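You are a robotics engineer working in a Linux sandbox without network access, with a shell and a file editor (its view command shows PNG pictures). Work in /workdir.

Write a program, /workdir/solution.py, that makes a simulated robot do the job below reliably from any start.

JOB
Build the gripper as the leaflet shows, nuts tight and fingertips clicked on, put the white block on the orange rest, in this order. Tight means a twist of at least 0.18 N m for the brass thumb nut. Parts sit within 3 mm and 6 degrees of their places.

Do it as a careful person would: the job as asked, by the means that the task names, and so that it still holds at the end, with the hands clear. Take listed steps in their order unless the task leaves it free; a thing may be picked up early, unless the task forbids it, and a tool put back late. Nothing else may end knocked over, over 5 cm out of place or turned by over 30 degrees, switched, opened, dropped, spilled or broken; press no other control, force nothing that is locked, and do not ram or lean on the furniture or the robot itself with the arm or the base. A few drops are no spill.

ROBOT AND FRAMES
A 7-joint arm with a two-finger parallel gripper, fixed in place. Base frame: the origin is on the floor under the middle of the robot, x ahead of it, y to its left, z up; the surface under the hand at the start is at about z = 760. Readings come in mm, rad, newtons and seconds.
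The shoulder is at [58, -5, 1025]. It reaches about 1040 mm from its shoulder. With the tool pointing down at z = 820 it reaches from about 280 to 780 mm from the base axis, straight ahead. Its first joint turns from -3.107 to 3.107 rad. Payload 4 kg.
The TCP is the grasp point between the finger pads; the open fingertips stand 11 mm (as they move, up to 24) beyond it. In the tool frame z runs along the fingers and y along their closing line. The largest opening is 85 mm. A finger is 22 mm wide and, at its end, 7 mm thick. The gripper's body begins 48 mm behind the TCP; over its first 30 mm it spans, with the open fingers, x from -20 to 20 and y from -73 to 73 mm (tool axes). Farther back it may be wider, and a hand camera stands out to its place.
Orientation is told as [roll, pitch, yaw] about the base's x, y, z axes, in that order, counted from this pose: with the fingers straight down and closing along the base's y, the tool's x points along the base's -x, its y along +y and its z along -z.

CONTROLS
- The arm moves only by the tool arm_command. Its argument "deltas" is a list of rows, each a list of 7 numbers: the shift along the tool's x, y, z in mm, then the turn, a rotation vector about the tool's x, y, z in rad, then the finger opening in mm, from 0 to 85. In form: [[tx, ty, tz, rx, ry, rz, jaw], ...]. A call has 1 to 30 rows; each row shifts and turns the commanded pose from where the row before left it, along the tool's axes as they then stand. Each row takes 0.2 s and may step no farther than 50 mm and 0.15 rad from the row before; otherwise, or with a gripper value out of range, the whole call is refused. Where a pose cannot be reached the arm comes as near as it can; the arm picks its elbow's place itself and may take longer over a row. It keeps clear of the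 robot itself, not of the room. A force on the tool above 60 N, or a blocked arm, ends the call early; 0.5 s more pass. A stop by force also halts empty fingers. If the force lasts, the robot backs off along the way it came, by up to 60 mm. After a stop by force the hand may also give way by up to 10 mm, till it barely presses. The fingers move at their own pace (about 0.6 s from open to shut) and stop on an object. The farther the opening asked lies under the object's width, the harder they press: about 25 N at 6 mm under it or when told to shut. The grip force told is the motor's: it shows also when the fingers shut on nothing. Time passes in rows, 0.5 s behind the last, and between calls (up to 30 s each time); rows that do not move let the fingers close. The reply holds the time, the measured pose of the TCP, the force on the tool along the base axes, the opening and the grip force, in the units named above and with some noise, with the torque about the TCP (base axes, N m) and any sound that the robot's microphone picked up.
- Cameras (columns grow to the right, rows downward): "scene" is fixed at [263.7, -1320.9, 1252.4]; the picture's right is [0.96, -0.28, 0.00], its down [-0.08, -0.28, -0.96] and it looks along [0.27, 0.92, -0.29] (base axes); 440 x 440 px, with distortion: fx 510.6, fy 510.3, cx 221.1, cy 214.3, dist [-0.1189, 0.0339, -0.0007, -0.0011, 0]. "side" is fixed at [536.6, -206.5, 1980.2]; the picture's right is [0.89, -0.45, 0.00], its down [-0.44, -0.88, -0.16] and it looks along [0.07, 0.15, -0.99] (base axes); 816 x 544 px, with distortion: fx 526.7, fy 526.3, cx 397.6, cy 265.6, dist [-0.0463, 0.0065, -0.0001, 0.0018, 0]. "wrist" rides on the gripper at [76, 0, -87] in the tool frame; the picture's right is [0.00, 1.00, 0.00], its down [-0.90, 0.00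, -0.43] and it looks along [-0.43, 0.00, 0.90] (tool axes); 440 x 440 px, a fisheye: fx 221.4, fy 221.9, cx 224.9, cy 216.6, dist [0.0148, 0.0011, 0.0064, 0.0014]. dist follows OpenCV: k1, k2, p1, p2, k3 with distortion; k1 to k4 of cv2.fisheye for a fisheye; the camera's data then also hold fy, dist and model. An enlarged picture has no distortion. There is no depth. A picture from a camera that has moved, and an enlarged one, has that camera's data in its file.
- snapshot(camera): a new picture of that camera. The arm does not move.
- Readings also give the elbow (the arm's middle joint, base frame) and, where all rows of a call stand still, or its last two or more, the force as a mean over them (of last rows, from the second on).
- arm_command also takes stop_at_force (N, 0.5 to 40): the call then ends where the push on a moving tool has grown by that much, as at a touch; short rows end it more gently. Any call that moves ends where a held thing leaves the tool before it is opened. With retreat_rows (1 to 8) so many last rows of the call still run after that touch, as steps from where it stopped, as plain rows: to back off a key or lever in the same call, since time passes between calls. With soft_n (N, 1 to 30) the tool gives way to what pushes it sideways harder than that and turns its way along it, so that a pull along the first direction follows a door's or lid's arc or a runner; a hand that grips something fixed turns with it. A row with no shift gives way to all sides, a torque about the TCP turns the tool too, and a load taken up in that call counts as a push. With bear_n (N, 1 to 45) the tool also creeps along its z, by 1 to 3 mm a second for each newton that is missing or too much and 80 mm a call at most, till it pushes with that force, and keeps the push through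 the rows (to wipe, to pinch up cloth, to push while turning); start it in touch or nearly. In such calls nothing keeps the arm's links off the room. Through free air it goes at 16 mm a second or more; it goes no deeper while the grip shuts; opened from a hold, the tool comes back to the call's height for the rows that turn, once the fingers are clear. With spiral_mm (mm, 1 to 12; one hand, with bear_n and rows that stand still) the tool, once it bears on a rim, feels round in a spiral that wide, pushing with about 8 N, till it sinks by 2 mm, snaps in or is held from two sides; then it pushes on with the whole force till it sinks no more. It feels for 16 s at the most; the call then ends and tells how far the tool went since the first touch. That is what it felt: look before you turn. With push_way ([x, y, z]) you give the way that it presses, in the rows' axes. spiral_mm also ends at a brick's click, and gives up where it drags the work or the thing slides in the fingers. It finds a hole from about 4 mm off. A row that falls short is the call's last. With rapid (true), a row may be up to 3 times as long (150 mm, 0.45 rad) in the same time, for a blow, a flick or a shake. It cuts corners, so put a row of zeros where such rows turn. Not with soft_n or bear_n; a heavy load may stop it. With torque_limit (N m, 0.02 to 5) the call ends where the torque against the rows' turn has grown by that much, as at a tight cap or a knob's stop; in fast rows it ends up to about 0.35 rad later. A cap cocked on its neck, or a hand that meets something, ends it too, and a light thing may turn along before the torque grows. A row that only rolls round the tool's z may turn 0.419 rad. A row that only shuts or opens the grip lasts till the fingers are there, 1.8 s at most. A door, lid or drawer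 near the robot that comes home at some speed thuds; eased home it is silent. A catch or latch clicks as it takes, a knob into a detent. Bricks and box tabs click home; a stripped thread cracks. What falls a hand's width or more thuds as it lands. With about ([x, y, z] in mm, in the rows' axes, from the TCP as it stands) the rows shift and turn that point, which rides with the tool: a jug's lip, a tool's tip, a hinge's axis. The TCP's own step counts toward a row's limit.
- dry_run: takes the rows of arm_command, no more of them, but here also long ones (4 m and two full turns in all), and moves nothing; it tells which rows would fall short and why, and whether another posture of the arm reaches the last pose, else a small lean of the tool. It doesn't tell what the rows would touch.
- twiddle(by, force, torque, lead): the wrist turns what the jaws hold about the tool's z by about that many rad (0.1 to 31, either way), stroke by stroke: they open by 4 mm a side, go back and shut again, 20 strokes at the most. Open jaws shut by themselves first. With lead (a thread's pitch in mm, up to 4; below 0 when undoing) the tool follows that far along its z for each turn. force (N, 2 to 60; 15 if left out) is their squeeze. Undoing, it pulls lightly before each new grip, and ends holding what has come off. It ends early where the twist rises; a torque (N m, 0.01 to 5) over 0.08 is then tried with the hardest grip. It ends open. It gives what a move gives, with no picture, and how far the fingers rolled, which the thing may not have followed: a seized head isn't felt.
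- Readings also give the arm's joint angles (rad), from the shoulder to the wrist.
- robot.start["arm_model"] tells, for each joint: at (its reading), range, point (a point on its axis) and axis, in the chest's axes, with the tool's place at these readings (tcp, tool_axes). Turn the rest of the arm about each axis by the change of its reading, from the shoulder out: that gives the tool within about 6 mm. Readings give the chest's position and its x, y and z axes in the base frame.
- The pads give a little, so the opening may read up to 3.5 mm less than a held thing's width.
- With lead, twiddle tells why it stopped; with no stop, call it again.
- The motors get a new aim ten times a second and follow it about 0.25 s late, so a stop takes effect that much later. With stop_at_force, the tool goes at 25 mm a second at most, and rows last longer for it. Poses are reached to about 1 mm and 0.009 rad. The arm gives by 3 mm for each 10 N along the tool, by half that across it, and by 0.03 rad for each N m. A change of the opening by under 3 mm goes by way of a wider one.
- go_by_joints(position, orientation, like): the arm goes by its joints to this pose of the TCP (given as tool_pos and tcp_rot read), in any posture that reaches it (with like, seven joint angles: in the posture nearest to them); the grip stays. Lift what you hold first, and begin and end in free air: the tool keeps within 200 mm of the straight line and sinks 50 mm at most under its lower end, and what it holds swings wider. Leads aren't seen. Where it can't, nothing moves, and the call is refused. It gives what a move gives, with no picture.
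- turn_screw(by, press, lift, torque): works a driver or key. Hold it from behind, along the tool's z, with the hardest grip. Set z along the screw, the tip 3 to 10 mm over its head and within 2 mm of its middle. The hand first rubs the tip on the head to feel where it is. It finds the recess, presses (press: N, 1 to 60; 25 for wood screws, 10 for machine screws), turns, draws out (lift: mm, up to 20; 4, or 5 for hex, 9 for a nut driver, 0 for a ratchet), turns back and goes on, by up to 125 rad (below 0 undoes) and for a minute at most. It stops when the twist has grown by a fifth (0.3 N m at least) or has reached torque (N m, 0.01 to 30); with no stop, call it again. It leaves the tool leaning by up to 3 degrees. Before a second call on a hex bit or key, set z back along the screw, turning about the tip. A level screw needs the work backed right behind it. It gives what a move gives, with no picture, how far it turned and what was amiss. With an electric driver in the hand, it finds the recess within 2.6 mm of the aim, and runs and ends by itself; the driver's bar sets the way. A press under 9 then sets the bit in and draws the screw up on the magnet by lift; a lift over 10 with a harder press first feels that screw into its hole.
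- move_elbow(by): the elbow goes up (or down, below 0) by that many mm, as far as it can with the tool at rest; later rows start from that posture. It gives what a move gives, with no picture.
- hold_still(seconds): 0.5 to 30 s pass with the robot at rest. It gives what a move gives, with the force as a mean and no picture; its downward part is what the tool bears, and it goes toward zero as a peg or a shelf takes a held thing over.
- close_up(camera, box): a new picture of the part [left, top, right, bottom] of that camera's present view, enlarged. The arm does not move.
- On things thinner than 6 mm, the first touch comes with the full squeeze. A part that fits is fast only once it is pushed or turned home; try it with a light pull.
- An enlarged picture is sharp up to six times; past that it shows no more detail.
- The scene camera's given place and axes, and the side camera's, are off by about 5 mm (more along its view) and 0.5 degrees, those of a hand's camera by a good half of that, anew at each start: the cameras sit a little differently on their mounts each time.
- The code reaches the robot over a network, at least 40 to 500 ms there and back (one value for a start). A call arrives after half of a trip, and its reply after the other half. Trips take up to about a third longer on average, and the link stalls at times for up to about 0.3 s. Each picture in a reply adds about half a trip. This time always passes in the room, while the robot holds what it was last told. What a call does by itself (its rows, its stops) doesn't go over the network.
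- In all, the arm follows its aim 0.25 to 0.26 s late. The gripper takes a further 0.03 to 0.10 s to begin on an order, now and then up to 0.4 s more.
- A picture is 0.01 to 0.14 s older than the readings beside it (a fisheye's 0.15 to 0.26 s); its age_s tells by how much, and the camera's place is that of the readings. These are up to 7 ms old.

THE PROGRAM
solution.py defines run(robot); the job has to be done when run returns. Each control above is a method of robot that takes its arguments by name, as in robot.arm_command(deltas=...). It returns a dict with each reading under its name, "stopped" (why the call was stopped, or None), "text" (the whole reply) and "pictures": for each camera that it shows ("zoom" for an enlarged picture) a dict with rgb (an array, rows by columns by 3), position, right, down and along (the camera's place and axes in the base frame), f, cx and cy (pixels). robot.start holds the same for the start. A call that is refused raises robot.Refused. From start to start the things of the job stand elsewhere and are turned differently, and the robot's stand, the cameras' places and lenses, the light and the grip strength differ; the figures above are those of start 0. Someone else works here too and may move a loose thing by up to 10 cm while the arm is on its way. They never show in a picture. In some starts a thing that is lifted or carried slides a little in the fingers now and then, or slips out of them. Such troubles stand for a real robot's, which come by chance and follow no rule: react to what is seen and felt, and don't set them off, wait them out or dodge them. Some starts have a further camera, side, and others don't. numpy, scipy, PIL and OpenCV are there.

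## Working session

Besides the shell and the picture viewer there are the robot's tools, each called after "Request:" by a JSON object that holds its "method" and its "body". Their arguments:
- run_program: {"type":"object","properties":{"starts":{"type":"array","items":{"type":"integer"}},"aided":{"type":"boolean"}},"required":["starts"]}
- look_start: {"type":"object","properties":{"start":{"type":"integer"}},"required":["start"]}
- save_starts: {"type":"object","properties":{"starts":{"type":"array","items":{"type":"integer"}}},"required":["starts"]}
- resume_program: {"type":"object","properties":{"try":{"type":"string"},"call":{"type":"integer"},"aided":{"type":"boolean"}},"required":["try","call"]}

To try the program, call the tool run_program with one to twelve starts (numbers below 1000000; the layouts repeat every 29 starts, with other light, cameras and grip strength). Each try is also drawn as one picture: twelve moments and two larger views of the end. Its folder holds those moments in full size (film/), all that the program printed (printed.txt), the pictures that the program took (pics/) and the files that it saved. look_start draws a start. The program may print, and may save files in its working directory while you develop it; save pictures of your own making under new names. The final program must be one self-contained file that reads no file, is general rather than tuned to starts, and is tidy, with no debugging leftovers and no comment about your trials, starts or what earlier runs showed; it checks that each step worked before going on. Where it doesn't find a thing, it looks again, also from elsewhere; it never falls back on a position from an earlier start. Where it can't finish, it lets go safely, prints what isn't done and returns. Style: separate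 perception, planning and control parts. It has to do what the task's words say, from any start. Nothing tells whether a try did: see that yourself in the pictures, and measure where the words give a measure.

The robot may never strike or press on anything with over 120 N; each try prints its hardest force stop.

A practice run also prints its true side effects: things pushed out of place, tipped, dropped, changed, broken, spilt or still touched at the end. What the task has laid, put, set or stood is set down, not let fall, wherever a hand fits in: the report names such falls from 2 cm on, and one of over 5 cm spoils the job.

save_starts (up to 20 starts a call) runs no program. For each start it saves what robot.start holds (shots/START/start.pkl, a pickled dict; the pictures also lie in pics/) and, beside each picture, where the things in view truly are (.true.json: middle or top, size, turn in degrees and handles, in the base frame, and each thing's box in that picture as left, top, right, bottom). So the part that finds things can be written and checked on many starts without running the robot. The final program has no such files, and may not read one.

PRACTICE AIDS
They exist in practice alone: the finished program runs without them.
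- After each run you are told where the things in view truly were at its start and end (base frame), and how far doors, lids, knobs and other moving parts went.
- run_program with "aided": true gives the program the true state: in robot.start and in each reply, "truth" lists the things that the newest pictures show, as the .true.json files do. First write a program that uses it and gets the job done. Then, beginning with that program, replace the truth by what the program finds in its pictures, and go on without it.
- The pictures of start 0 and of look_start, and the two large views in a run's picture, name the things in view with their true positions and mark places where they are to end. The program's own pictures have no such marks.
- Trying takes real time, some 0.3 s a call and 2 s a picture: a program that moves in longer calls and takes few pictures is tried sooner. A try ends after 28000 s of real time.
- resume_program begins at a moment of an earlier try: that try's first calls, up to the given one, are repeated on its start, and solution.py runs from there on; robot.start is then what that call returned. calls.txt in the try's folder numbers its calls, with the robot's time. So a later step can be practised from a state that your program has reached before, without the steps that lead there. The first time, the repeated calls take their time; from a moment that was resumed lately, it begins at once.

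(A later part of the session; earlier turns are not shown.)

```bash
cd /workdir; cat src/s30_find*
```

```text
# ======================================================================================
# Perception: finding the loose parts
# ======================================================================================

EDGE_BINS, TEMPLATE_POINTS = 12, 48
Sighting = namedtuple("Sighting", "kind frame grade evidence")


class Ground:
    """The table, and the boards and boxes that lie on it as (solid, frame)."""

    def __init__(self, table_z):
        self.table_z, self.slabs = table_z, []

    def height(self, points, margin=0.0):
        heights = np.full(np.shape(points)[:-1], self.table_z)
        for solid, frame in self.slabs:
            over = np.all(np.abs(apply(inverse(frame), points)[..., :2]) < solid.high[:2] + margin, axis=-1)
            heights = np.where(over, np.maximum(heights, frame[2, 3] + solid.high[2]), heights)
        return heights

    def gap(self, points, margin=0.0):
        return float(np.min(points[:, 2] - self.height(points, margin)))


def sphere_points(count):
    z = 1 - 2 * (np.arange(count) + 0.5) / count
    around = np.arange(count) * np.pi * (3 - np.sqrt(5))
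    return np.c_[np.sqrt(1 - z * z) * np.cos(around), np.sqrt(1 - z * z) * np.sin(around), z]


VIEW_DIRECTIONS = sphere_points(240)


def fair_weights(places, normals, weights, near):
    """Weights for edge points in a picture such that edges which fall together count once,
    and such that all sides of the outline count about alike, however short they are."""
    offsets = places[:, None] - places
    crowd = (dot(offsets, offsets) < near ** 2) & (np.abs(normals @ normals.T) > 0.8)
    once = weights / crowd.sum(1)
    outward = normals * np.where(dot(normals, places - places.mean(0)) < 0, -1, 1)[:, None]
    alike = (outward @ outward.T > 0.92) @ once
    return once, once / (alike + 0.06 * once.sum())


@lru_cache(maxsize=None)
def template_points(solid):
    """For each of the view directions, a fixed number of the edge points that show from there."""
    table = []
    for direction in VIEW_DIRECTIONS:
        index, outline = solid.edges_seen_from(solid.centre + 300 * direction)
        axes = axes_along(direction, X)[:, :2]
        normals = unit(np.cross(solid.tangents[index], direction) @ axes)
        weights = solid.weights[index] * np.where(outline, 1.0, 0.6)
        weights = np.cumsum(fair_weights(solid.points[index] @ axes, normals, weights, 2.6)[1])
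        shares = (np.arange(TEMPLATE_POINTS) + 0.5) / TEMPLATE_POINTS
        table.append(index[np.searchsorted(weights, shares * weights[-1])])
    return np.array(table)


@lru_cache(maxsize=None)
def attitudes(kind, spacing_degrees, anyhow):
    """The rotations in which a part may lie, with the height of its middle over its lowest point."""
    solid, ups = kind.solid, []
    depth = solid.centre - solid.corners
    for up in np.vstack([Z, Y, -Y, X, -X, -Z, sphere_points(1500)]):
        is_new = not ups or np.max(kind.twins @ up @ np.transpose(ups)) < np.cos(spacing_degrees * DEG)
        if is_new and np.max(depth @ up) < np.max(depth[:, 2]) + 12 and (anyhow or kind.is_usual(up)):
            ups.append(up)
    yaws = np.linspace(0, 2 * np.pi, 4 * int(max(0.3 * solid.radius, 5)), endpoint=False)
    rotations = np.array([turn(Z * yaw) @ turn(shortest_turn(up, Z)) for up in ups for yaw in yaws])
    return rotations, np.max(rotations[:, 2] @ depth.T, axis=1)


def colour_classes(rgb):
    """For each colour of parts, which pixels could have it."""
    hue, saturation, value = hue_saturation_value(rgb)
    brownish_or_bluish = ((hue > 8) & (hue < 50) & (value < 0.6)) | ((hue > 180) & (hue < 212))
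    pale = saturation < np.where(brownish_or_bluish, 0.17, 0.3)
    red = ((hue < 11) | (hue > 335)) & (saturation > 0.25) & (value > 0.2)
    brass = (hue > 29) & (hue < 70) & (saturation > 0.45)
    return {"grey": pale, "white": pale & (value > 0.35), "red": red,
            "brass": brass | ((value > 0.9) & (hue < 100)),
            "blue": (hue > 198) & (hue < 235) & (saturation > 0.38),
            "dark": (pale & (value < 0.6)) | red | brass}


def turn_apart(kind, a, b):
    """The angle between two rotations of a part, given its symmetry."""
    return np.arccos(np.clip((np.max(np.einsum("ij,kij->k", a.T @ b, kind.twins)) - 1) / 2, -1, 1))


class Scan:
    """A picture laid flat on a level chart, for finding parts by their colours and outlines."""

    BORDER = 90

    def __init__(self, view, middle, half):
        self.view, self.chart = view, Chart(pose(middle), half, half, 1.0)
        self.known = view.shows(view.project(self.chart.points), 1)
        smooth = cv2.GaussianBlur(view.rgb, (0, 0), max(0.3, 0.4 / view.pixel_size(middle)))
        self.rgb = self.chart.painted(smooth, view.project)
        self.explained = np.zeros(self.known.shape, np.uint8)

    def flattened(self, points):
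        """The chart's cells in which points show."""
        eye = self.view.eye
        return self.chart.cells(eye + (points - eye) * (self.chart.frame[2, 3] - eye[2]) / (points - eye)[..., 2:])

    def explain(self, things):
        """Leaves the edges of known things, given as (solid, frame), out of the search."""
        for solid, frame in things:
            points = apply(frame, solid.points[solid.edges_seen_from(apply(inverse(frame), self.view.eye))[0]])
            for cell in np.rint(self.flattened(points[~self.view.blocked(points)])).astype(int):
                cv2.circle(self.explained, tuple(map(int, cell)), 2, 1, -1)

    @cached_property
    def responses(self):
        """For each direction, how clear an edge across it runs through or near each cell."""
        smooth = cv2.GaussianBlur(self.rgb.astype(np.float32), (0, 0), 0.7)
        by_x, by_y = cv2.Sobel(smooth, -1, 1, 0, scale=0.125), cv2.Sobel(smooth, -1, 0, 1, scale=0.125)
        xx, yy, xy = (by_x * by_x).mean(2), (by_y * by_y).mean(2), (by_x * by_y).mean(2)
        contrast = np.maximum(np.sqrt(xx + yy) - 0.5, 0) / (cv2.blur(smooth.mean(2), (5, 5)) + 40)
        contrast *= cv2.erode(self.known.astype(np.uint8), np.ones((7, 7), np.uint8)) * (1 - self.explained)
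        peak = contrast / np.maximum(cv2.dilate(contrast, np.ones((3, 3), np.uint8)), 1e-6)
        strength, doubled = peak ** 2 * contrast / (contrast + 0.02), np.arctan2(2 * xy, xx - yy)
        layers = []
        for angle in np.arange(EDGE_BINS) * 2 * np.pi / EDGE_BINS:
            layer = strength * np.maximum(np.cos(doubled - angle), 0) ** 2
            layers.append(sum(cv2.dilate(layer, cv2.getStructuringElement(cv2.MORPH_ELLIPSE, (size, size)))
                              for size in (3, 5, 7)) / 3)
        border = (0, 0), (self.BORDER, self.BORDER), (self.BORDER, self.BORDER)
        return np.pad((255 * np.array(layers)).astype(np.uint8), border)

    @cached_property
    def seeds(self):
        """For each colour of parts, the cells where the middle of such a part could show."""
        filled = np.where(self.known[..., None], self.rgb, np.median(self.rgb[self.known], axis=0).astype(np.uint8))
        usual = cv2.medianBlur(filled, 71).astype(int)
        change = filled - usual
        odd = np.abs(change).max(2) + 1.5 * np.ptp(change, axis=2) > 14 + 0.12 * usual.max(2)
        colour, bright = colour_classes(self.rgb), self.rgb.max(2)

        def patches(mask, least_width, margin):
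            discs = [cv2.getStructuringElement(cv2.MORPH_ELLIPSE, (size, size))
                     for size in (least_width, least_width + 2 * margin)]
            return cv2.dilate(cv2.erode(mask.astype(np.uint8), discs[0]), discs[1]) > 0

        marks = (colour["red"] | colour["brass"]) & odd & (bright > 70)
        return {"grey": patches(odd & colour["grey"] & (bright > 50), 7, 1),
                "white": patches(odd & colour["white"] & (bright > 140), 4, 3),
                "brass": patches(odd & colour["brass"] & (bright > 70), 6, 3),
                "blue": patches(odd & colour["blue"], 9, 0),
                "red": patches(colour["red"] & (bright > 90), 29, -6),
                "dark": (patches(odd & colour["dark"] & (bright < 140), 11, 2)
                         | patches(marks, 3, 16) & patches(colour["dark"], 11, 0) & ~patches(marks, 15, 4))}

    def search(self, kind, cells, floor_z, spacing_degrees, anyhow, keep):
        """The best distinct poses of a part whose middle shows in one of the cells, as (score, frame)."""
        solid, eye = kind.solid, self.view.eye
        rotations, heights = attitudes(kind, spacing_degrees, anyhow)

        def middles(cell, z):
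            ray = self.chart.places(cell) - eye
            return eye + ray * (np.asarray(z)[..., None] - eye[2]) / ray[2]

        centres = middles(cells.mean(0), floor_z + heights)
        facing = np.einsum("nji,nj->ni", rotations, eye - centres) @ VIEW_DIRECTIONS.T
        index = template_points(solid)[np.argmax(facing, axis=1)]
        points = centres[:, None] + (solid.points[index] - solid.centre) @ rotations.transpose(0, 2, 1)
        flat = self.flattened(points)
        along = self.flattened(points + solid.tangents[index] @ rotations.transpose(0, 2, 1)) - flat
        bins = np.rint(np.arctan2(-along[..., 0], along[..., 1]) * EDGE_BINS / np.pi).astype(np.int32) % EDGE_BINS
        offsets = np.clip(np.rint(flat - cells.mean(0)), -self.BORDER, self.BORDER).astype(np.int32) + self.BORDER
        rows, columns = self.responses.shape[1:]
        places = (bins * rows + offsets[..., 1]) * columns + offsets[..., 0]
        scores = np.zeros((len(rotations), len(cells)), np.uint16)
        for place in places.T:
            scores += self.responses.ravel()[place[:, None] + cells[:, 1] * columns + cells[:, 0]]
        found = []
        for best in np.argsort(scores.max(1))[::-1][:40 * keep]:
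            rotation, cell = rotations[best], np.argmax(scores[best])
            if all(turn_apart(kind, rotation, other[:3, :3]) > 1.4 * spacing_degrees * DEG for _, other in found):
                place = middles(cells[cell], floor_z + heights[best]) - rotation @ solid.centre
                found.append((scores[best, cell] / (255 * TEMPLATE_POINTS), pose(place, rotation)))
                if len(found) == keep:
                    break
        return found


def middle_of(kind, frame):
    return apply(frame, kind.solid.centre)


def misfit(kind, frame, goal):
    """How far a part is from a goal, as a share of what the job allows (3 mm and 6 degrees)."""
    askew = turn_apart(kind, frame[:3, :3], goal[:3, :3])
    if kind.is_round:
        askew = min(angle_between(frame[:3, :3] @ twin[:, 2], goal[:3, 2]) for twin in kind.twins)
    return max(length(middle_of(kind, frame) - middle_of(kind, goal)) / 3, askew / (6 * DEG))


def colour_grade(view, kind, frame):
    """How well (0 to 1) a part's outline is filled with its colour, and holds that colour in."""
    points = apply(frame, kind.solid.skin)
    pixels, size = view.project(points), view.pixel_size(middle_of(kind, frame))
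    shown = view.shows(pixels[::3]) & ~view.blocked(points[::3])
    if shown.sum() < 10:
        return 0.0
    inside = sample(view.rgb, pixels[::3][shown][None])
    coloured = colour_classes(inside)[kind.colour][0]
    corner = pixels.min(0) - 10 / size
    cells = np.rint((pixels - corner) * size).astype(int)
    mask = np.ones(cells.max(0) + 11, np.uint8)
    mask[cells[:, 0], cells[:, 1]] = 0
    ring = corner + np.argwhere(np.abs(cv2.distanceTransform(mask, cv2.DIST_L2, 3) - 4) < 0.6) / size
    outside = sample(view.rgb, ring[None])[0].astype(float)
    own = np.median(inside[0], axis=0)
    leak = np.mean(np.abs(outside - own).max(1) < 3 + 0.08 * own.max())
    return min(1.0, 0.25 + coloured.mean()) * min(1.0, 0.2 + shown.mean()) * np.clip(1.1 - 2 * leak, 0.5, 1)


def edge_grade(view, kind, frame):
    """How well (0 to 1) a picture bears out a part's edges, and how much edge there is to see."""
    matches = match_edges(view, kind.solid, frame, 2.4, limit=300)
    if matches is None:
        return 0.0, 0.0
    near = 2.6 / view.pixel_size(middle_of(kind, frame))
    once, fair = fair_weights(matches.pixels, matches.normals, matches.weights, near)
    hits = matches.strength * np.exp(-0.5 * (matches.offsets / 1.2) ** 2)
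    return np.average(hits, weights=fair), 5.2 * once.sum()


def judged(views, kind, frame, by_colour=True):
    """A sighting: how well the pictures bear out its edges and colour, and how much edge it explains."""
    grades, edges = np.transpose([edge_grade(view, kind, frame) for view in views])
    grade = np.mean(grades * [colour_grade(view, kind, frame) if by_colour else 1.0 for view in views])
    return Sighting(kind, frame, grade, (grade - 0.3) * edges.mean())


def fit_on_ground(view, kind, frame, ground):
    """A part's pose from one picture: how far away it is follows from its lying on the ground."""
    for reach, rounds in ((4.0, 5), (2.5, 4)):
        ray = middle_of(kind, frame) - view.eye
        drop = np.clip(ground.gap(apply(frame, kind.solid.corners), -2), -12, 12)
        frame = shifted(frame, -ray * drop / ray[2])
        frame = fit_pose([view], kind.solid, frame, reach, springs=np.diag([0, 0, 10, 0, 0, 0]), rounds=rounds)
    return frame


def overlap(a, b):
    """Whether two sightings claim the same room, and so cannot both be true."""
    if length(middle_of(a.kind, a.frame) - middle_of(b.kind, b.frame)) > a.kind.solid.radius + b.kind.solid.radius:
        return False
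    small, large = sorted((a, b), key=lambda sighting: sighting.kind.solid.radius)
    points = [apply(sighting.frame, sighting.kind.solid.skin)[:, :2] for sighting in (small, large)]
    return np.mean(cKDTree(points[1]).query(points[0][::5])[0] < 2.5) > 0.4


def distinct(sightings):
    kept = []
    for sighting in sorted(sightings, key=lambda sighting: -sighting.evidence):
        if not any(overlap(sighting, other) for other in kept):
            kept.append(sighting)
    return kept


def find_parts(scan, kinds, ground, allowed, tumbled):
    """Sightings of loose parts in the allowed cells of a wide picture's scan. Tumbled kinds may lie anyhow."""
    sightings = []
    for kind in kinds:
        cells = np.argwhere((scan.seeds[kind.colour] & scan.known & allowed)[::3, ::3])[:, ::-1] * 3
        groups, guesses = cells[:, 0] // 45 * 100 + cells[:, 1] // 45, []
        for group in np.unique(groups):
            some = cells[groups == group]
            floor_z = min(ground.height(scan.chart.places(some)).mean(), ground.table_z + 10)
            guesses += scan.search(kind, some, floor_z, 28, kind in tumbled, keep=2)
        tried = []
        for score, frame in sorted(guesses, key=lambda guess: -guess[0]):
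            rivals = [other for other, place in tried if length(place - middle_of(kind, frame)) < kind.solid.radius]
            if score > 0.36 and len(rivals) < 3 and score > 0.85 * max(rivals, default=0):
                tried.append((score, middle_of(kind, frame)))
                sighting = judged([scan.view], kind, fit_on_ground(scan.view, kind, frame, ground))
                if sighting.grade > 0.3:
                    sightings.append(sighting)
    return distinct(sightings)


def settled(views, kind, frame, ground):
    """The best sighting near a pose. A part that may well lie flat on one of its sides is taken to."""
    solid = kind.solid
    free = judged(views, kind, fit_pose(views, solid, frame, 1.5, rounds=5))
    up = free.frame[2, :3]
    sides = [Z, -Z] + ([unit(up * (1, 1, 0))] if kind.is_round else [X, -X, Y, -Y])
    side = max(sides, key=lambda side: side @ up)
    if angle_between(side, up) > 25 * DEG:
        return free
    level = turned_about(free.frame, shortest_turn(free.frame[:3, :3] @ side, Z), middle_of(kind, free.frame))
    level = fit_pose(views, solid, level, 2.5, springs=level_springs(False), rounds=7)
    gap = ground.gap(apply(level, solid.corners), -1)
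    if abs(gap) < 2.5:
        level = fit_pose(views, solid, shifted(level, -Z * gap), 1.0, springs=level_springs(True), rounds=4)
    level = judged(views, kind, level)
    return level if level.grade > free.grade - (0.07 if abs(gap) < 2.5 else 0.0) else free


def line_darkness(views, frame, line, normals, across):
    """How much darker a line on a part is than what lies a step across it, or None where it does not show."""
    profiles = []
    lines = apply(frame, line + np.linspace(-2, 2, 17)[:, None, None] * across)
    for view in views:
        facing = (dot(normals @ frame[:3, :3].T, unit(view.eye - lines[8])) > 0.25) & ~view.blocked(lines[8])
        if facing.any():
            profiles.append(np.log(sample(view.rgb, view.project(lines[:, facing])).mean(2) + 10))
    if not profiles:
        return None
    profile = np.hstack(profiles).mean(1)
    return float(np.max(np.minimum(profile[:-8], profile[8:]) - profile[4:-4]))


def right_way_up(views, frame):
    """A fingertip's outline is the same upside down, but it has a slot below and a groove near its top."""
    places, directions = spread_along(rectangle(-15, 15, -10.85, 10.85), 0.5)

    def likelihood(option):
        groove = line_darkness(views, option, at_height(places, GROOVE_Z), np.cross(at_height(directions, 0), Z), Z)
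        slot = line_darkness(views, option, np.linspace(-5 * X, 5 * X, 20), -Z, 4.5 * Y)
        return (groove or 0.0) + (0.0 if slot is None else min(slot, 0.3) - 0.12)

    return max(frame, turned_about(frame, frame[:3, 0] * np.pi, middle_of(FINGERTIP, frame)), key=likelihood)


def identify(views, kinds, near, ground, tumbled=()):
    """The sighting that best explains close pictures of the spot near a point."""
    guesses, floor_z = [], float(ground.height(near))
    for view in views:
        scan = Scan(view, near, max(kind.solid.radius for kind in kinds) + 25)
        cells = np.argwhere(np.linalg.norm(scan.chart.points - near, axis=2)[::2, ::2] < 15)[:, ::-1] * 2
        for kind in kinds:
            found = scan.search(kind, cells, floor_z, 16, kind in tumbled, keep=5)
            guesses += [(score, kind, frame, view) for score, frame in found]
    guesses.sort(key=lambda guess: -guess[0] * guess[1].solid.radius ** 0.2)

    def fitted(kind, guess):
        sighting = judged(views, kind, fit_pose(views, kind.solid, guess, 5.0, rounds=10))
        afloat = abs(ground.gap(apply(sighting.frame, kind.solid.corners), -1))
        return sighting._replace(evidence=sighting.evidence * np.clip(1.1 - afloat / 25, 0.6, 1))

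    best = max((fitted(kind, fit_on_ground(view, kind, frame, ground)) for _, kind, frame, view in guesses[:12]),
               key=lambda sighting: sighting.evidence)
    if best.kind in tumbled:
        waist = best.kind.pinches[0].frame
        overturned = fitted(best.kind, best.frame @ waist @ pose(rotation=turn(X * np.pi)) @ inverse(waist))
        best = max(best, overturned, key=lambda sighting: sighting.evidence)
    best = settled(views, best.kind, best.frame, ground)
    return best._replace(frame=right_way_up(views, best.frame)) if best.kind is FINGERTIP else best


def find_mats(views, jig):
    """The blue mats at the two ends of the jig, as (solid, frame)."""
    chart = Chart(jig @ pose(Z * MAT.high[2]), 700, 350, 3.0)
    colours = [hue_saturation_value(chart.painted(view.rgb, view.project)) for view in views]
    beside_jig, mats = np.abs(apply(inverse(jig), chart.points)[..., 0]) > JIG.high[0] + 6, {}
    for least in (0.14, 0.19, 0.25):
        blue = beside_jig & np.any([(hue > 180) & (hue < 216) & (saturation > least) & (value > 0.35)
                                    for hue, saturation, value in colours], axis=0)
        for patch, long_side, short_side, _ in chart.rectangles(opened(blue, 13)):
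            x, y, _ = apply(inverse(jig), patch[:3, 3])
            if long_side * short_side > 0.6 * 4 * MAT.high[0] * MAT.high[1] and abs(y) < 150:
                for way_x, way_y, yaw in itertools.product((1, -1), (1, -1), (0, np.pi / 2)):
                    spare = np.array([long_side, short_side]) / 2 - np.abs(turn(Z * yaw) @ MAT.high)[:2]
                    guess = patch @ flat_pose(*spare * (way_x, way_y), -MAT.high[2], yaw)
                    mats.setdefault(x > 0, []).append(fit_pose(views, MAT, guess, 12, springs=level_springs(True)))
    return [(MAT, max(frames, key=partial(support, views, MAT, tolerance=2.0))) for frames in mats.values()]


def find_block(view, table_z):
    """The best sighting of the white block in a wide picture, at whatever height it lies, or None."""
    chart = Chart(pose(view.ground_point(table_z)), 330, 330, 1.5)
    _, saturation, value = hue_saturation_value(chart.painted(view.rgb, view.project))
    white = opened((saturation < 0.15) & (value > 0.6), 9)
    size, sightings = BLOCK.solid.high - BLOCK.solid.low, []
    for patch, long_side, short_side, fill in chart.rectangles(white):
        for top in table_z + size[2] + np.arange(0, 200, 15):
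            scale = (view.eye[2] - top) / (view.eye[2] - table_z)
            spare = size[0] - scale * long_side
            if fill > 0.8 and 0.9 < scale * short_side / size[1] < 1.35 and -14 < spare < 55:
                middle = view.eye + scale * (patch[:3, 3] - view.eye) - Z * size[2]
                for end in (-1, 1) if spare > 8 else (0,):
                    guess = pose(middle + end * spare / 2 * patch[:3, 0], patch[:3, :3])
                    sightings.append(judged([view], BLOCK, fit_pose([view], BLOCK.solid, guess, 5,
                                                                    springs=level_springs(False))))
    return max(sightings, key=lambda sighting: sighting.grade, default=None)


def find_carton(view, block, table_z):
    """The box on which the block lies, as (solid, frame); a generous one if its outline is unclear."""
    chart = Chart(block, 220, 160, 2.0)
    hue, saturation, value = hue_saturation_value(chart.painted(view.rgb, view.project))
    light = (value > 0.5) & (((hue > 20) & (hue < 55) & (saturation < 0.6)) | (saturation < 0.15))
    frame, size = block, (270, 120)
    for patch, *sides, fill in chart.rectangles(opened(light, 9)):
        is_under_block = np.all(2 * np.abs(apply(inverse(patch), block[:3, 3])[:2]) < sides)
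        if fill > 0.8 and sides[1] < 150 and is_under_block:
            frame, size = patch, sides
    height = block[2, 3] - table_z
    return slab_shape(*size, height), shifted(frame, -Z * height)


def find_in_hand(view, kind, expected):
    """Where a held part is: about where it is expected, unless it has clearly sunk or pitched between the pads."""
    axes, pivot = view.tool[:3, :3], apply(view.tool, 18 * Z)
    at_pads = block_diag(axes.T, axes.T)
    at_pads[:3, 3:] = axes.T @ np.cross(pivot - middle_of(kind, expected), np.eye(3))

    def fitted(guess, sink_spring, pitch_spring):
        springs = at_pads.T @ np.diag([12, 40, sink_spring, 3e4, pitch_spring, 1.5e4]) @ at_pads
        return judged([view], kind, fit_pose([view], kind.solid, guess, 2.0, springs=springs), by_colour=False)

    kept = fitted(expected, 12, 1.5e4)
    slid = max((fitted(shifted(turned_about(expected, axes[:, 1] * pitch, pivot), -sink * way_out(view.tool)), 2, 1e3)
                for sink in (1, 3.5, 6, 8.5) for pitch in (0, -0.1, 0.1)), key=lambda sighting: sighting.grade)
    return slid if slid.grade > kept.grade + 0.07 else kept


def find_on_seat(views, kind, seat):
    """Where a part is that should be seated: level and fully down, unless the pictures clearly show otherwise."""
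    def fitted(height, springs):
        frame = fit_pose(views, kind.solid, shifted(seat, height * Z), 3.5, springs=springs, rounds=12)
        return judged(views, kind, frame, by_colour=False)

    down = fitted(0, level_springs(True))
    raised = max((fitted(height, np.diag([0, 0, 0, 2e3, 2e3, 0])) for height in (0, 3, 6, 10, 14, 19, 25)),
                 key=lambda sighting: sighting.grade)
    return raised if raised.grade > down.grade + 0.08 else down
```

```bash
cd /workdir; cat src/s40_state* src/s50_reach* src/s55_grasp*
```

```text
class Bench:
    """What is known of the work place: the jig, what is seated on it, and the loose parts as last seen."""

    # The strip along the table's edge, in the jig's frame, in which loose parts are looked for.
    WORK_AREA = np.array([(-640, -330), (640, 290)])

    def __init__(self):
        self.ground, self.jig = Ground(TABLE_Z), None
        self.seated, self.glimpsed, self.examined, self.tumbled = [], [], [], set()

    def assembly(self):
        """The jig and the seated parts, as (solid, frame)."""
        return ([] if self.jig is None else [(JIG, self.jig)]) + [(part.kind.solid, part.frame) for part in self.seated]

    def things(self, but=None):
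        loose = [(part.kind.solid, part.frame) for part in self.glimpsed + self.examined if part is not but]
        return self.assembly() + loose

    def cartons(self):
        return [(solid, frame) for solid, frame in self.ground.slabs if solid is not MAT]

    def is_over_jig(self, point, margin=0.0):
        return bool(np.all(np.abs(apply(inverse(self.jig), point)[:2]) < JIG.high[:2] + margin))

    def is_in_work_area(self, points, margin=0.0):
        places = apply(inverse(self.jig), points)[..., :2]
        return np.all((places > self.WORK_AREA[0] - margin) & (places < self.WORK_AREA[1] + margin), axis=-1)

    def is_possible(self, part):
        """Whether a sighting lies in the work area, and takes no room that the jig or a seated part has."""
        skin = apply(part.frame, part.kind.solid.skin)
        on_seat = [other for other in self.seated if other.kind.colour == part.kind.colour
                   and length(middle_of(other.kind, other.frame) - middle_of(part.kind, part.frame)) < 7]
        taken = np.any([solid.contains(apply(inverse(frame), skin)) for solid, frame in self.assembly()], axis=0)
        return self.is_in_work_area(middle_of(part.kind, part.frame)) and not on_seat and taken.mean() < 0.2

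    def ground_under(self, part):
        """What a part lies on: on the jig, that may be at any height."""
        if self.is_over_jig(middle_of(part.kind, part.frame), 5):
            return Ground(apply(part.frame, part.kind.solid.corners)[:, 2].min())
        return self.ground

    def has(self, kind):
        """Whether a loose part of a kind has been seen closely."""
        return any(part.kind is kind for part in self.examined)

    def unseated_kinds(self):
        return list(dict.fromkeys(step.kind for step in STEPS[len(self.seated):]))

    def forget(self, part):
        self.glimpsed = [other for other in self.glimpsed if other is not part]
        self.examined = [other for other in self.examined if other is not part]

    def note_glimpses(self, sightings):
        self.glimpsed = [sighting for sighting in distinct(self.glimpsed + list(filter(self.is_possible, sightings)))
                         if not any(overlap(sighting, other) for other in self.examined)]

    def note_examined(self, part):
        for other in self.glimpsed + self.examined:
            if overlap(part, other):
                self.forget(other)
        self.examined.append(part)

    def neighbours(self, part, within):
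        """The parts next to one that have only been glimpsed."""
        tree = cKDTree(apply(part.frame, part.kind.solid.corners)[:, :2])
        return [other for other in self.glimpsed
                if tree.query(apply(other.frame, other.kind.solid.skin)[::10, :2])[0].min() < within]

    def open_ground(self, scan):
        """The cells of a scan in which neither the jig nor a carton shows."""
        mask = np.ones(scan.known.shape, np.uint8)
        for solid, frame in self.assembly() + self.cartons():
            cells = scan.flattened(apply(frame, solid.corners))
            cv2.fillConvexPoly(mask, cv2.convexHull(np.clip(cells, -3000, 3000).astype(np.int32)), 0)
        return mask > 0

# ======================================================================================
# Planning: reach and paths
# ======================================================================================

def yaw_of(tool):
    """The tool's turn about the vertical, with its lean taken out (0: closing along the base's y)."""
    return np.arctan2(-tool[..., 1, 0] - tool[..., 0, 1], tool[..., 1, 1] - tool[..., 0, 0])


def lean_of(tool):
    return np.arccos(np.clip(-tool[..., 2, 2], -1, 1))


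class Reach:
    """What the arm can reach with its elbow straight up."""

    def __init__(self, start):
        self.shoulder = np.array(start["chest position"], float) + np.r_[start["arm_model"]["point"][0][:2], 0]

    def azimuth(self, point):
        return np.arctan2(point[..., 1] - self.shoulder[1], point[..., 0] - self.shoulder[0])

    def distance(self, point):
        return length((point - self.shoulder)[:2])

    def easy_yaw(self, point):
        """The tool's yaw that leaves the last joint in the middle of its range."""
        return self.azimuth(point) + np.pi

    def _wrist(self, tool):
        return tool[..., :3, 3] - WRIST_LENGTH * tool[..., :3, 2] - self.shoulder

    def joints(self, tool):
        """Approximate joint angles for a tool pose, or for a stack of them."""
        wrist = self._wrist(tool)
        span, azimuth = np.linalg.norm(wrist, axis=-1), np.arctan2(wrist[..., 1], wrist[..., 0])
        elbow = np.arccos(np.clip((span ** 2 - UPPER_ARM ** 2 - FOREARM ** 2) / (2 * UPPER_ARM * FOREARM), -1, 1))
        upper = (np.arccos(wrist[..., 2] / span)
                 - np.arctan2(FOREARM * np.sin(elbow), UPPER_ARM + FOREARM * np.cos(elbow)))
        left = unit(np.cross(Z, wrist))
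        forearm = np.cross(left, Z) * np.sin(upper + elbow)[..., None] + Z * np.cos(upper + elbow)[..., None]
        hinge = np.cross(forearm, tool[..., :3, 2]) + 0.02 * left
        side = np.where(dot(hinge, left) < 0, -1, 1)
        hinge = hinge * side[..., None]
        return np.stack([azimuth, upper, 0 * span, elbow,
                         np.arctan2(dot(hinge, np.cross(left, forearm)), dot(hinge, left)),
                         side * np.arccos(np.clip(dot(forearm, tool[..., :3, 2]), -1, 1)),
                         np.arctan2(dot(hinge, tool[..., :3, 0]), -dot(hinge, tool[..., :3, 1]))], axis=-1)

    def tool(self, joints):
        """The tool's pose for given joint angles."""
        frame = pose(self.shoulder)
        chain = ((Z, 0), (Y, UPPER_ARM), (-Z, 0), (Y, FOREARM), (-Z, 0), (Y, WRIST_LENGTH), (-Z, 0))
        for angle, (axis, link) in zip(joints, chain):
            frame = frame @ pose(rotation=turn(axis * angle)) @ pose(Z * link)
        return frame @ flat_pose(0, 0, 0, np.pi)

    def strain(self, tool):
        """0 for an easy pose, growing toward the joints' ends, infinite beyond them. Takes stacks of poses."""
        wrist, joints = self._wrist(tool), np.abs(self.joints(tool))
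        span = np.linalg.norm(wrist, axis=-1)
        margins = np.stack([(728 - span) / 25, (span - 250) / 30, (1.98 - joints[..., 5]) / 0.15,
                            (2.92 - joints[..., 6]) / 0.5, (np.hypot(wrist[..., 0], wrist[..., 1]) - 150) / 50])
        cost = np.sum(np.clip(1 - margins, 0, 1) ** 2, axis=0) + np.clip(1 - joints[..., 5] / 0.35, 0, 1)
        return np.where(margins.min(0) < 0, np.inf, cost)

    def sweep(self, joints, goal):
        """The tool's poses on the way to a goal when all joints turn evenly."""
        end = self.joints(goal)
        count = int(np.max(np.abs(end - joints) * (32, 32, 20, 26, 14, 14, 7.5))) + 2
        return np.array([self.tool(between) for between in np.linspace(joints, end, count)])

    def viewpoints(self, target, seen_at, yaw):
        """Tool poses that have the target at a place in the tool's frame, the easiest and nearest to yaw first."""
        azimuth = self.azimuth(target)
        leans = [turn(turn(Z * azimuth) @ Y * lean * DEG) for lean in range(-50, 31, 5)]
        rotations = np.array([lean @ turn(Z * (yaw + spin * DEG)) @ DOWN
                              for lean in leans for spin in range(0, 360, 15)])
        tools = np.tile(np.eye(4), (len(rotations), 1, 1))
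        tools[:, :3, :3], tools[:, :3, 3] = rotations, target - rotations @ np.asarray(seen_at, float)
        cost = self.strain(tools) + 2.5 * lean_of(tools) + 0.4 * np.abs(wrap(yaw_of(tools) - yaw))
        return [tools[index] for index in np.argsort(cost) if np.isfinite(cost[index])]


class Airspace:
    """How high the hand has to fly over the bench."""

    CELL, CELLS = 10.0, 260

    def __init__(self, reach, bench, unseen_height):
        """Things that have not been seen are taken to be that high in the work area, and far higher outside it."""
        self.reach = reach
        heights = np.full((self.CELLS, self.CELLS), bench.ground.table_z + unseen_height, np.float32)
        if bench.jig is not None:
            places = (np.indices(heights.shape + (1,)).reshape(3, -1).T - self.CELLS / 2) * self.CELL
            heights[~bench.is_in_work_area(places, 75).reshape(heights.shape)] = bench.ground.table_z + 170
        for solid, frame in bench.things() + bench.cartons():
            points = apply(frame, solid.skin)
            np.maximum.at(heights, self._cells(points), points[:, 2])
        self.heights = cv2.dilate(heights, np.ones((5, 5), np.uint8))

    def _cells(self, points):
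        cells = np.clip(points[..., :2] / self.CELL + self.CELLS / 2, 0, self.CELLS - 1).astype(int)
        return cells[..., 0], cells[..., 1]

    def headroom(self, tools, body):
        """The least height of points that ride with the tool over what is below them, at any of the tool's poses."""
        points = body @ np.swapaxes(tools[..., :3, :3], -1, -2) + tools[..., None, :3, 3]
        return float(np.min(points[..., 2] - self.heights[self._cells(points)]))

    def raised(self, tool, height):
        """The tool lifted to a height at least, and drawn in or leant where the arm is too short for that."""
        tool = shifted(tool, Z * max(0.0, height - tool[2, 3]))
        outward = unit((tool[:3, 3] - self.reach.shoulder) * (1, 1, 0))
        way = -1 if self.reach.distance(tool[:3, 3] - WRIST_LENGTH * tool[:3, 2]) > 450 else 1
        for _ in range(20):
            if np.isfinite(self.reach.strain(tool)):
                break
            tool = shifted(tool, 4 * way * outward)
        return tool

    def route(self, start, joints, goal, body):
        """The poses over the start and over the goal between which the arm can swing freely."""
        for height in np.arange(min(start[2, 3], goal[2, 3]), 1250, 12):
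            first, last = self.raised(start, height), self.raised(goal, height)
            posture = joints + self.reach.joints(first) - self.reach.joints(start)
            if self.headroom(np.concatenate([[first, last], self.reach.sweep(posture, last)]), body) > 14:
                break
        return first, last

    def low_path(self, start, joints, goal, body):
        """Poses from over the start to over the goal, each no higher than it has to be."""
        tools = [start, *self.reach.sweep(joints, goal)[1:-1], goal]
        heights = maximum_filter1d([tool[2, 3] + 9 - self.headroom(tool, body) for tool in tools], 5)
        heights[-1] = max(heights[-1], goal[2, 3])
        return [self.raised(shifted(tool, Z * (height - tool[2, 3])), height) for tool, height in zip(tools, heights)]


# ======================================================================================
# Planning: grasps
# ======================================================================================

# The tool's pose in a part's frame, the part's width between the pads, and how poor a hold it is.
Grip = namedtuple("Grip", "tool width cost")
# One end of a carry: where the part is, and how wide the hand opens there.
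Station = namedtuple("Station", "cost frame opening")
Carry = namedtuple("Carry", "cost grip start end")
PICK_GAPS, RELEASE_GAPS = (5.5, 3.5, 2.2), (3.5, 2.2)


def shortfall(value, least, wanted):
    """0 at or above what is wanted, 1 at the least that will do, infinite below that."""
    return np.where(value < least, np.inf, np.clip((wanted - value) / (wanted - least), 0, 1) ** 2)


def box_distances(points, boxes):
    """For each box, how near the points come to it (below 0: inside)."""
    if not len(points):
        return np.full(len(boxes), np.inf)
    outside = np.maximum(boxes[:, 0] - points[:, None], points[:, None] - boxes[:, 1])
    return (np.linalg.norm(np.maximum(outside, 0), axis=2) + np.minimum(outside.max(2), 0)).min(0)


def box_lattice(boxes, counts=(5, 2, 3)):
    shares = np.indices(counts).reshape(3, -1).T / np.subtract(counts, 1)
    return boxes[:, None, 0] + shares * (boxes[:, None, 1] - boxes[:, None, 0])


def way_out(tool):
    """The direction between the pads that points most nearly up."""
    return unit(Z - tool[2, 1] * tool[:3, 1])


@lru_cache(maxsize=None)
def grips_on(kind):
    """The ways to hold a part, as stacks: tool poses in its frame, widths, costs, and which are firm."""
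    grips = []
    for pinch in kind.pinches:
        shares = (np.arange(12) + 0.5) / 6 - 1
        patch = np.array([(u * pinch.half_x, 0, w * pinch.half_z) for u in shares for w in shares])
        full = min(1.0, 9 / pinch.half_x) * min(1.0, 4.5 / pinch.half_z)
        steepest = 135 if pinch.cost < 1 and (kind.topples or not kind.flips) else 45
        for pitch, flip in itertools.product(np.arange(-steepest, steepest + 1, 7.5) * DEG, range(2 - kind.is_round)):
            rotation = turn(Y * pitch) @ turn(Z * np.pi * flip) @ DOWN
            on_pad = patch @ rotation
            sideways = np.arange(3, on_pad[:, 0].max() + 9, 3)
            offsets = np.array(list(itertools.product(np.r_[0, sideways, -sideways],
                                                      on_pad[:, 2].min() + np.arange(3, 24, 1.0))))
            covered = np.mean(np.clip(PAD_WIDTH / 2 - 0.5 - np.abs(on_pad[:, 0] - offsets[:, :1]), 0, 1)
                              * np.clip(offsets[:, 1:] - 0.5 - on_pad[:, 2], 0, 1), axis=1) / full
            for (across, depth), share in zip(offsets[covered > 0.3], covered[covered > 0.3]):
                tool = pinch.frame @ pose(rotation @ (across, 0, depth - tip_reach(pinch.width)), rotation)
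                off_middle = abs(apply(inverse(tool), kind.solid.centre)[0])
                cost = (pinch.cost + 3 * max(0.0, 1 - share) ** 2 + 0.02 * abs(across) * (pinch.half_x < 20)
                        + 0.008 * off_middle + 0.004 * depth)
                grips.append((tool, pinch.width, cost, pinch.cost < 0.5 and share > 0.5))
    return tuple(np.array(column) for column in zip(*grips))


def fits_in_hand(kind, grip):
    """Whether nothing but the pads touches the part."""
    room = box_distances(apply(inverse(grip.tool), kind.solid.skin), hand_boxes(grip.width + 1.6))
    return room[:4].min() > 0.25 and room[4:].min() > 1.5


def upright_postures(kind):
    """Rotations, with their costs, from which a part that is let go comes to lie upright."""
    rocks = [0.0] + [sign * kind.rights_itself for sign in (1, -1) if kind.rights_itself]
    return [(turn((Y if kind.is_round else X) * rock), 1.2 * abs(rock)) for rock in rocks]


def side_postures(kind):
    return [(turn((Y if kind.is_round else X) * sign * np.pi / 2), 0.0) for sign in (1, -1)]


def toppling_postures(kind):
    """Rotations in which a long, flat part stands on end so that it falls over into its upright position."""
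    return [(turn(Y * sign * lean * DEG), lean / 60) for sign in (1, -1) for lean in (62, 74) if kind.colour == "grey"]


class Planner:
    """Plans how to take a part up and set it down among the things that stand in the way."""

    def __init__(self, reach, ground, things, failed_tools=(), slack=0.0):
        """With slack, the hand may come that much nearer to things: for a part that is in the hand already."""
        self.reach, self.ground, self.failed_tools, self.slack = reach, ground, failed_tools, slack
        self.points = np.vstack([apply(frame, solid.skin) for solid, frame in things])
        self.points = self.points[self.points[:, 2] > ground.table_z + 2.5]
        self.tree = cKDTree(self.points[:, :2])

    def crowding(self, tool, boxes, points):
        """0 where the hand has room enough, infinite where it would touch something."""
        lattice = apply(tool, box_lattice(boxes))
        gaps = (lattice[..., 2] - self.ground.height(lattice, 1.5)).min(1)
        cost = 0.6 * shortfall(gaps[:4].min(), 0.8 - self.slack, 2.2) + shortfall(gaps[4:].min(), 3 - self.slack, 12)
        if np.isfinite(cost):
            local = apply(inverse(tool), points[points[:, 2] > lattice[..., 2].min() - 4])
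            room = box_distances(local[(local[:, 2] < -8) | (np.abs(local[:, 0]) < 16)], boxes)
            cost += shortfall(room[:4].min(), 0.7 - self.slack, 3.0) + shortfall(room[4:].min(), 2.5 - self.slack, 10)
        return float(cost)

    def station(self, kind, frame, grip, gaps):
        """The cost of the open hand's way to or from a part, with the best of the gaps a side between pad and part."""
        tool = frame @ grip.tool
        points = np.vstack([self.points[self.tree.query_ball_point(tool[:2, 3], 170)], apply(frame, kind.solid.skin)])
        best = Station(np.inf, frame, WIDEST)
        for number, gap in enumerate(gaps):
            opening, cost = min(grip.width + 2 * gap, WIDEST), 0.0
            for height in (0, 6, 14, 28):
                boxes = hand_boxes(opening, grip.width if height == 0 else None)
                cost = max(cost, self.crowding(shifted(tool, height * way_out(tool)), boxes, points) + 0.15 * number)
                if cost >= best.cost:
                    break
            else:
                best = Station(cost, frame, opening)
            if best.cost < 0.15 * (number + 1) + 0.3:
                break
        return best

    def _bounds(self, frames, tools, widths, lean_cost):
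        """For each grip and frame, the costs that are quick to tell: reach, lean and room under the pads."""
        bounds = np.full((len(tools), len(frames)), np.inf)
        for number, frame in enumerate(frames):
            chosen = np.flatnonzero(tools[:, :3, 2] @ frame[2, :3] < -np.cos(58 * DEG))
            placed, half = frame @ tools[chosen], widths[chosen, None] / 2 + 9
            corners = np.stack(np.broadcast_arrays(np.array([-11, 11, -11, 11]), half * [-1, -1, 1, 1],
                                                   tip_reach(widths[chosen, None])), axis=-1)
            corners = corners @ placed[:, :3, :3].transpose(0, 2, 1) + placed[:, None, :3, 3]
            gap = (corners[..., 2] - self.ground.height(corners)).min(1)
            free = gap > 0.8 - self.slack
            placed = placed[free]
            cost = self.reach.strain(placed) + lean_cost * lean_of(placed)
            for failed in self.failed_tools:
                cost += 1.2 * ((np.linalg.norm(placed[:, :3, 3] - failed[:3, 3], axis=1) < 8)
                               & (np.abs(placed[:, :3, 1] @ failed[:3, 1]) > 0.9)
                               & (placed[:, :3, 2] @ failed[:3, 2] > 0.97))
            bounds[chosen[free], number] = cost
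        return bounds

    def best_station(self, kind, frames, bounds, grip, gaps, limit):
        best = Station(limit, None, None)
        for number in np.argsort(bounds)[:8]:
            if bounds[number] >= best.cost:
                break
            station = self.station(kind, frames[number], grip, gaps)
            if station.cost + bounds[number] < best.cost:
                best = station._replace(cost=station.cost + bounds[number])
        return best if best.frame is not None else None

    def carry(self, kind, frame, goals, goal_costs, lean_cost, grip_costs=0.0, limit=9.0):
        """The best way to bring a part to one of the goal frames, or None."""
        tools, widths, costs, _ = grips_on(kind)
        starts = kind.twin_frames(frame)
        at_start = self._bounds(starts, tools, widths, 0.6)
        costs = costs + grip_costs
        usable = np.flatnonzero(costs + at_start.min(1) < limit)
        tools, widths, costs, at_start = tools[usable], widths[usable], costs[usable], at_start[usable]
        at_end = self._bounds(goals, tools, widths, lean_cost) + goal_costs
        least = costs + at_start.min(1) + at_end.min(1)
        best = None
        for count, number in enumerate(np.argsort(least)):
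            if least[number] + (0.1 + count / 400) * (best is not None) >= limit or count > 4000:
                break
            grip = Grip(tools[number], widths[number], costs[number])
            if not fits_in_hand(kind, grip):
                continue
            spare = limit - grip.cost
            start = self.best_station(kind, starts, at_start[number], grip, PICK_GAPS, spare - at_end[number].min())
            end = start and self.best_station(kind, goals, at_end[number], grip, RELEASE_GAPS, spare - start.cost)
            if end:
                limit = grip.cost + start.cost + end.cost
                best = Carry(limit, grip, start, end)
        return best

    def free_spots(self, near, count):
        """A few places on the mats with much room round them, easy to reach and not far from a point."""
        grid = at_height(list(itertools.product(range(-60, 61, 15), range(-40, 41, 10))), MAT.high[2])
        spots = np.reshape([apply(frame, grid) for solid, frame in self.ground.slabs if solid is MAT], (-1, 3))
        room = np.minimum(self.tree.query(spots[:, :2])[0], 75)
        radius = np.linalg.norm((spots - self.reach.shoulder)[:, :2], axis=1)
        costs = ((75 - room) / 15 + np.maximum(np.abs(radius - 500) - 90, 0) / 50
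                 + np.linalg.norm(spots - near, axis=1) / 700)
        chosen = []
        for number in np.argsort(costs):
            if len(chosen) < count and all(length(spots[number] - spot) > 60 for spot, _ in chosen):
                chosen.append((spots[number], costs[number] - costs.min()))
        return chosen

    def resting_places(self, kind, near, postures, spots=2):
        """Frames, with their costs, in which a part can be let go on a mat in one of the postures."""
        frames, costs = [], []
        for (spot, spot_cost), (posture, cost) in itertools.product(self.free_spots(near, spots), postures):
            for yaw in np.arange(0, 360, 20) * DEG:
                rotation = turn(Z * yaw) @ posture
                corners = (kind.solid.corners - kind.solid.centre) @ rotation.T
                if self.tree.query(spot[:2] + corners[:, :2])[0].min() > 8:
                    frames.append(pose(spot - rotation @ kind.solid.centre - Z * corners[:, 2].min(), rotation))
                    costs.append(spot_cost + cost)
        return np.array(frames).reshape(-1, 4, 4), np.array(costs)

    def to_seat(self, kind, frame, seat):
        """The best carry straight to the seat, with a firm hold."""
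        unfit = np.where(grips_on(kind)[3], 0.0, np.inf)
        return self.carry(kind, frame, kind.twin_frames(seat), 0.0, 4.0, unfit, limit=5.0)

    def to_mat(self, kind, frame):
        """The best carry to a place from where the part is easier to take."""
        overturning = [side_postures(kind) if kind.topples else [], toppling_postures(kind)]
        for postures in [upright_postures(kind)] + (overturning if frame[2, 2] < 0.55 else []):
            goals, costs = self.resting_places(kind, middle_of(kind, frame), postures)
            carry = len(goals) and self.carry(kind, frame, goals, costs, 0.8)
            if carry:
                return carry
        return None

    def sidestep(self, kind, frame, grip):
        """The shortest level shift after which a gripped part can rise without catching under anything, or None."""
        skin, boxes = apply(frame, kind.solid.skin[::2]), hand_boxes(grip.width)
        points = self.points[self.tree.query_ball_point(middle_of(kind, frame)[:2], 200)]
        above = points[points[:, 2] > skin[:, 2].max() + 1]
        roofs, walls = cKDTree(above[:, :2]), cKDTree(points[points[:, 2] > skin[:, 2].min() + 2.5])
        ways = list(at_height(circle(0, 0, 1), 0))
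        for distance in range(0, 46, 3):
            for way in list(ways):
                shift, tool = distance * way, shifted(frame @ grip.tool, distance * way)
                if distance and (walls.query(skin + shift)[0].min() < min(1.5, walls.query(skin)[0].min())
                                 or np.isinf(self.crowding(tool, boxes, points))):
                    ways = [other for other in ways if other is not way]
                elif roofs.query((skin + shift)[:, :2])[0].min() > 1.8:
                    return shift
        return None

    def put_down(self, kind, grip, goals, costs=0.0):
        """The best of the goals for a part that is in the hand already, or None."""
        bounds = self._bounds(goals, grip.tool[None], np.array([grip.width]), 0.8)[0] + costs
        return self.best_station(kind, goals, bounds, grip, RELEASE_GAPS, np.inf)
```

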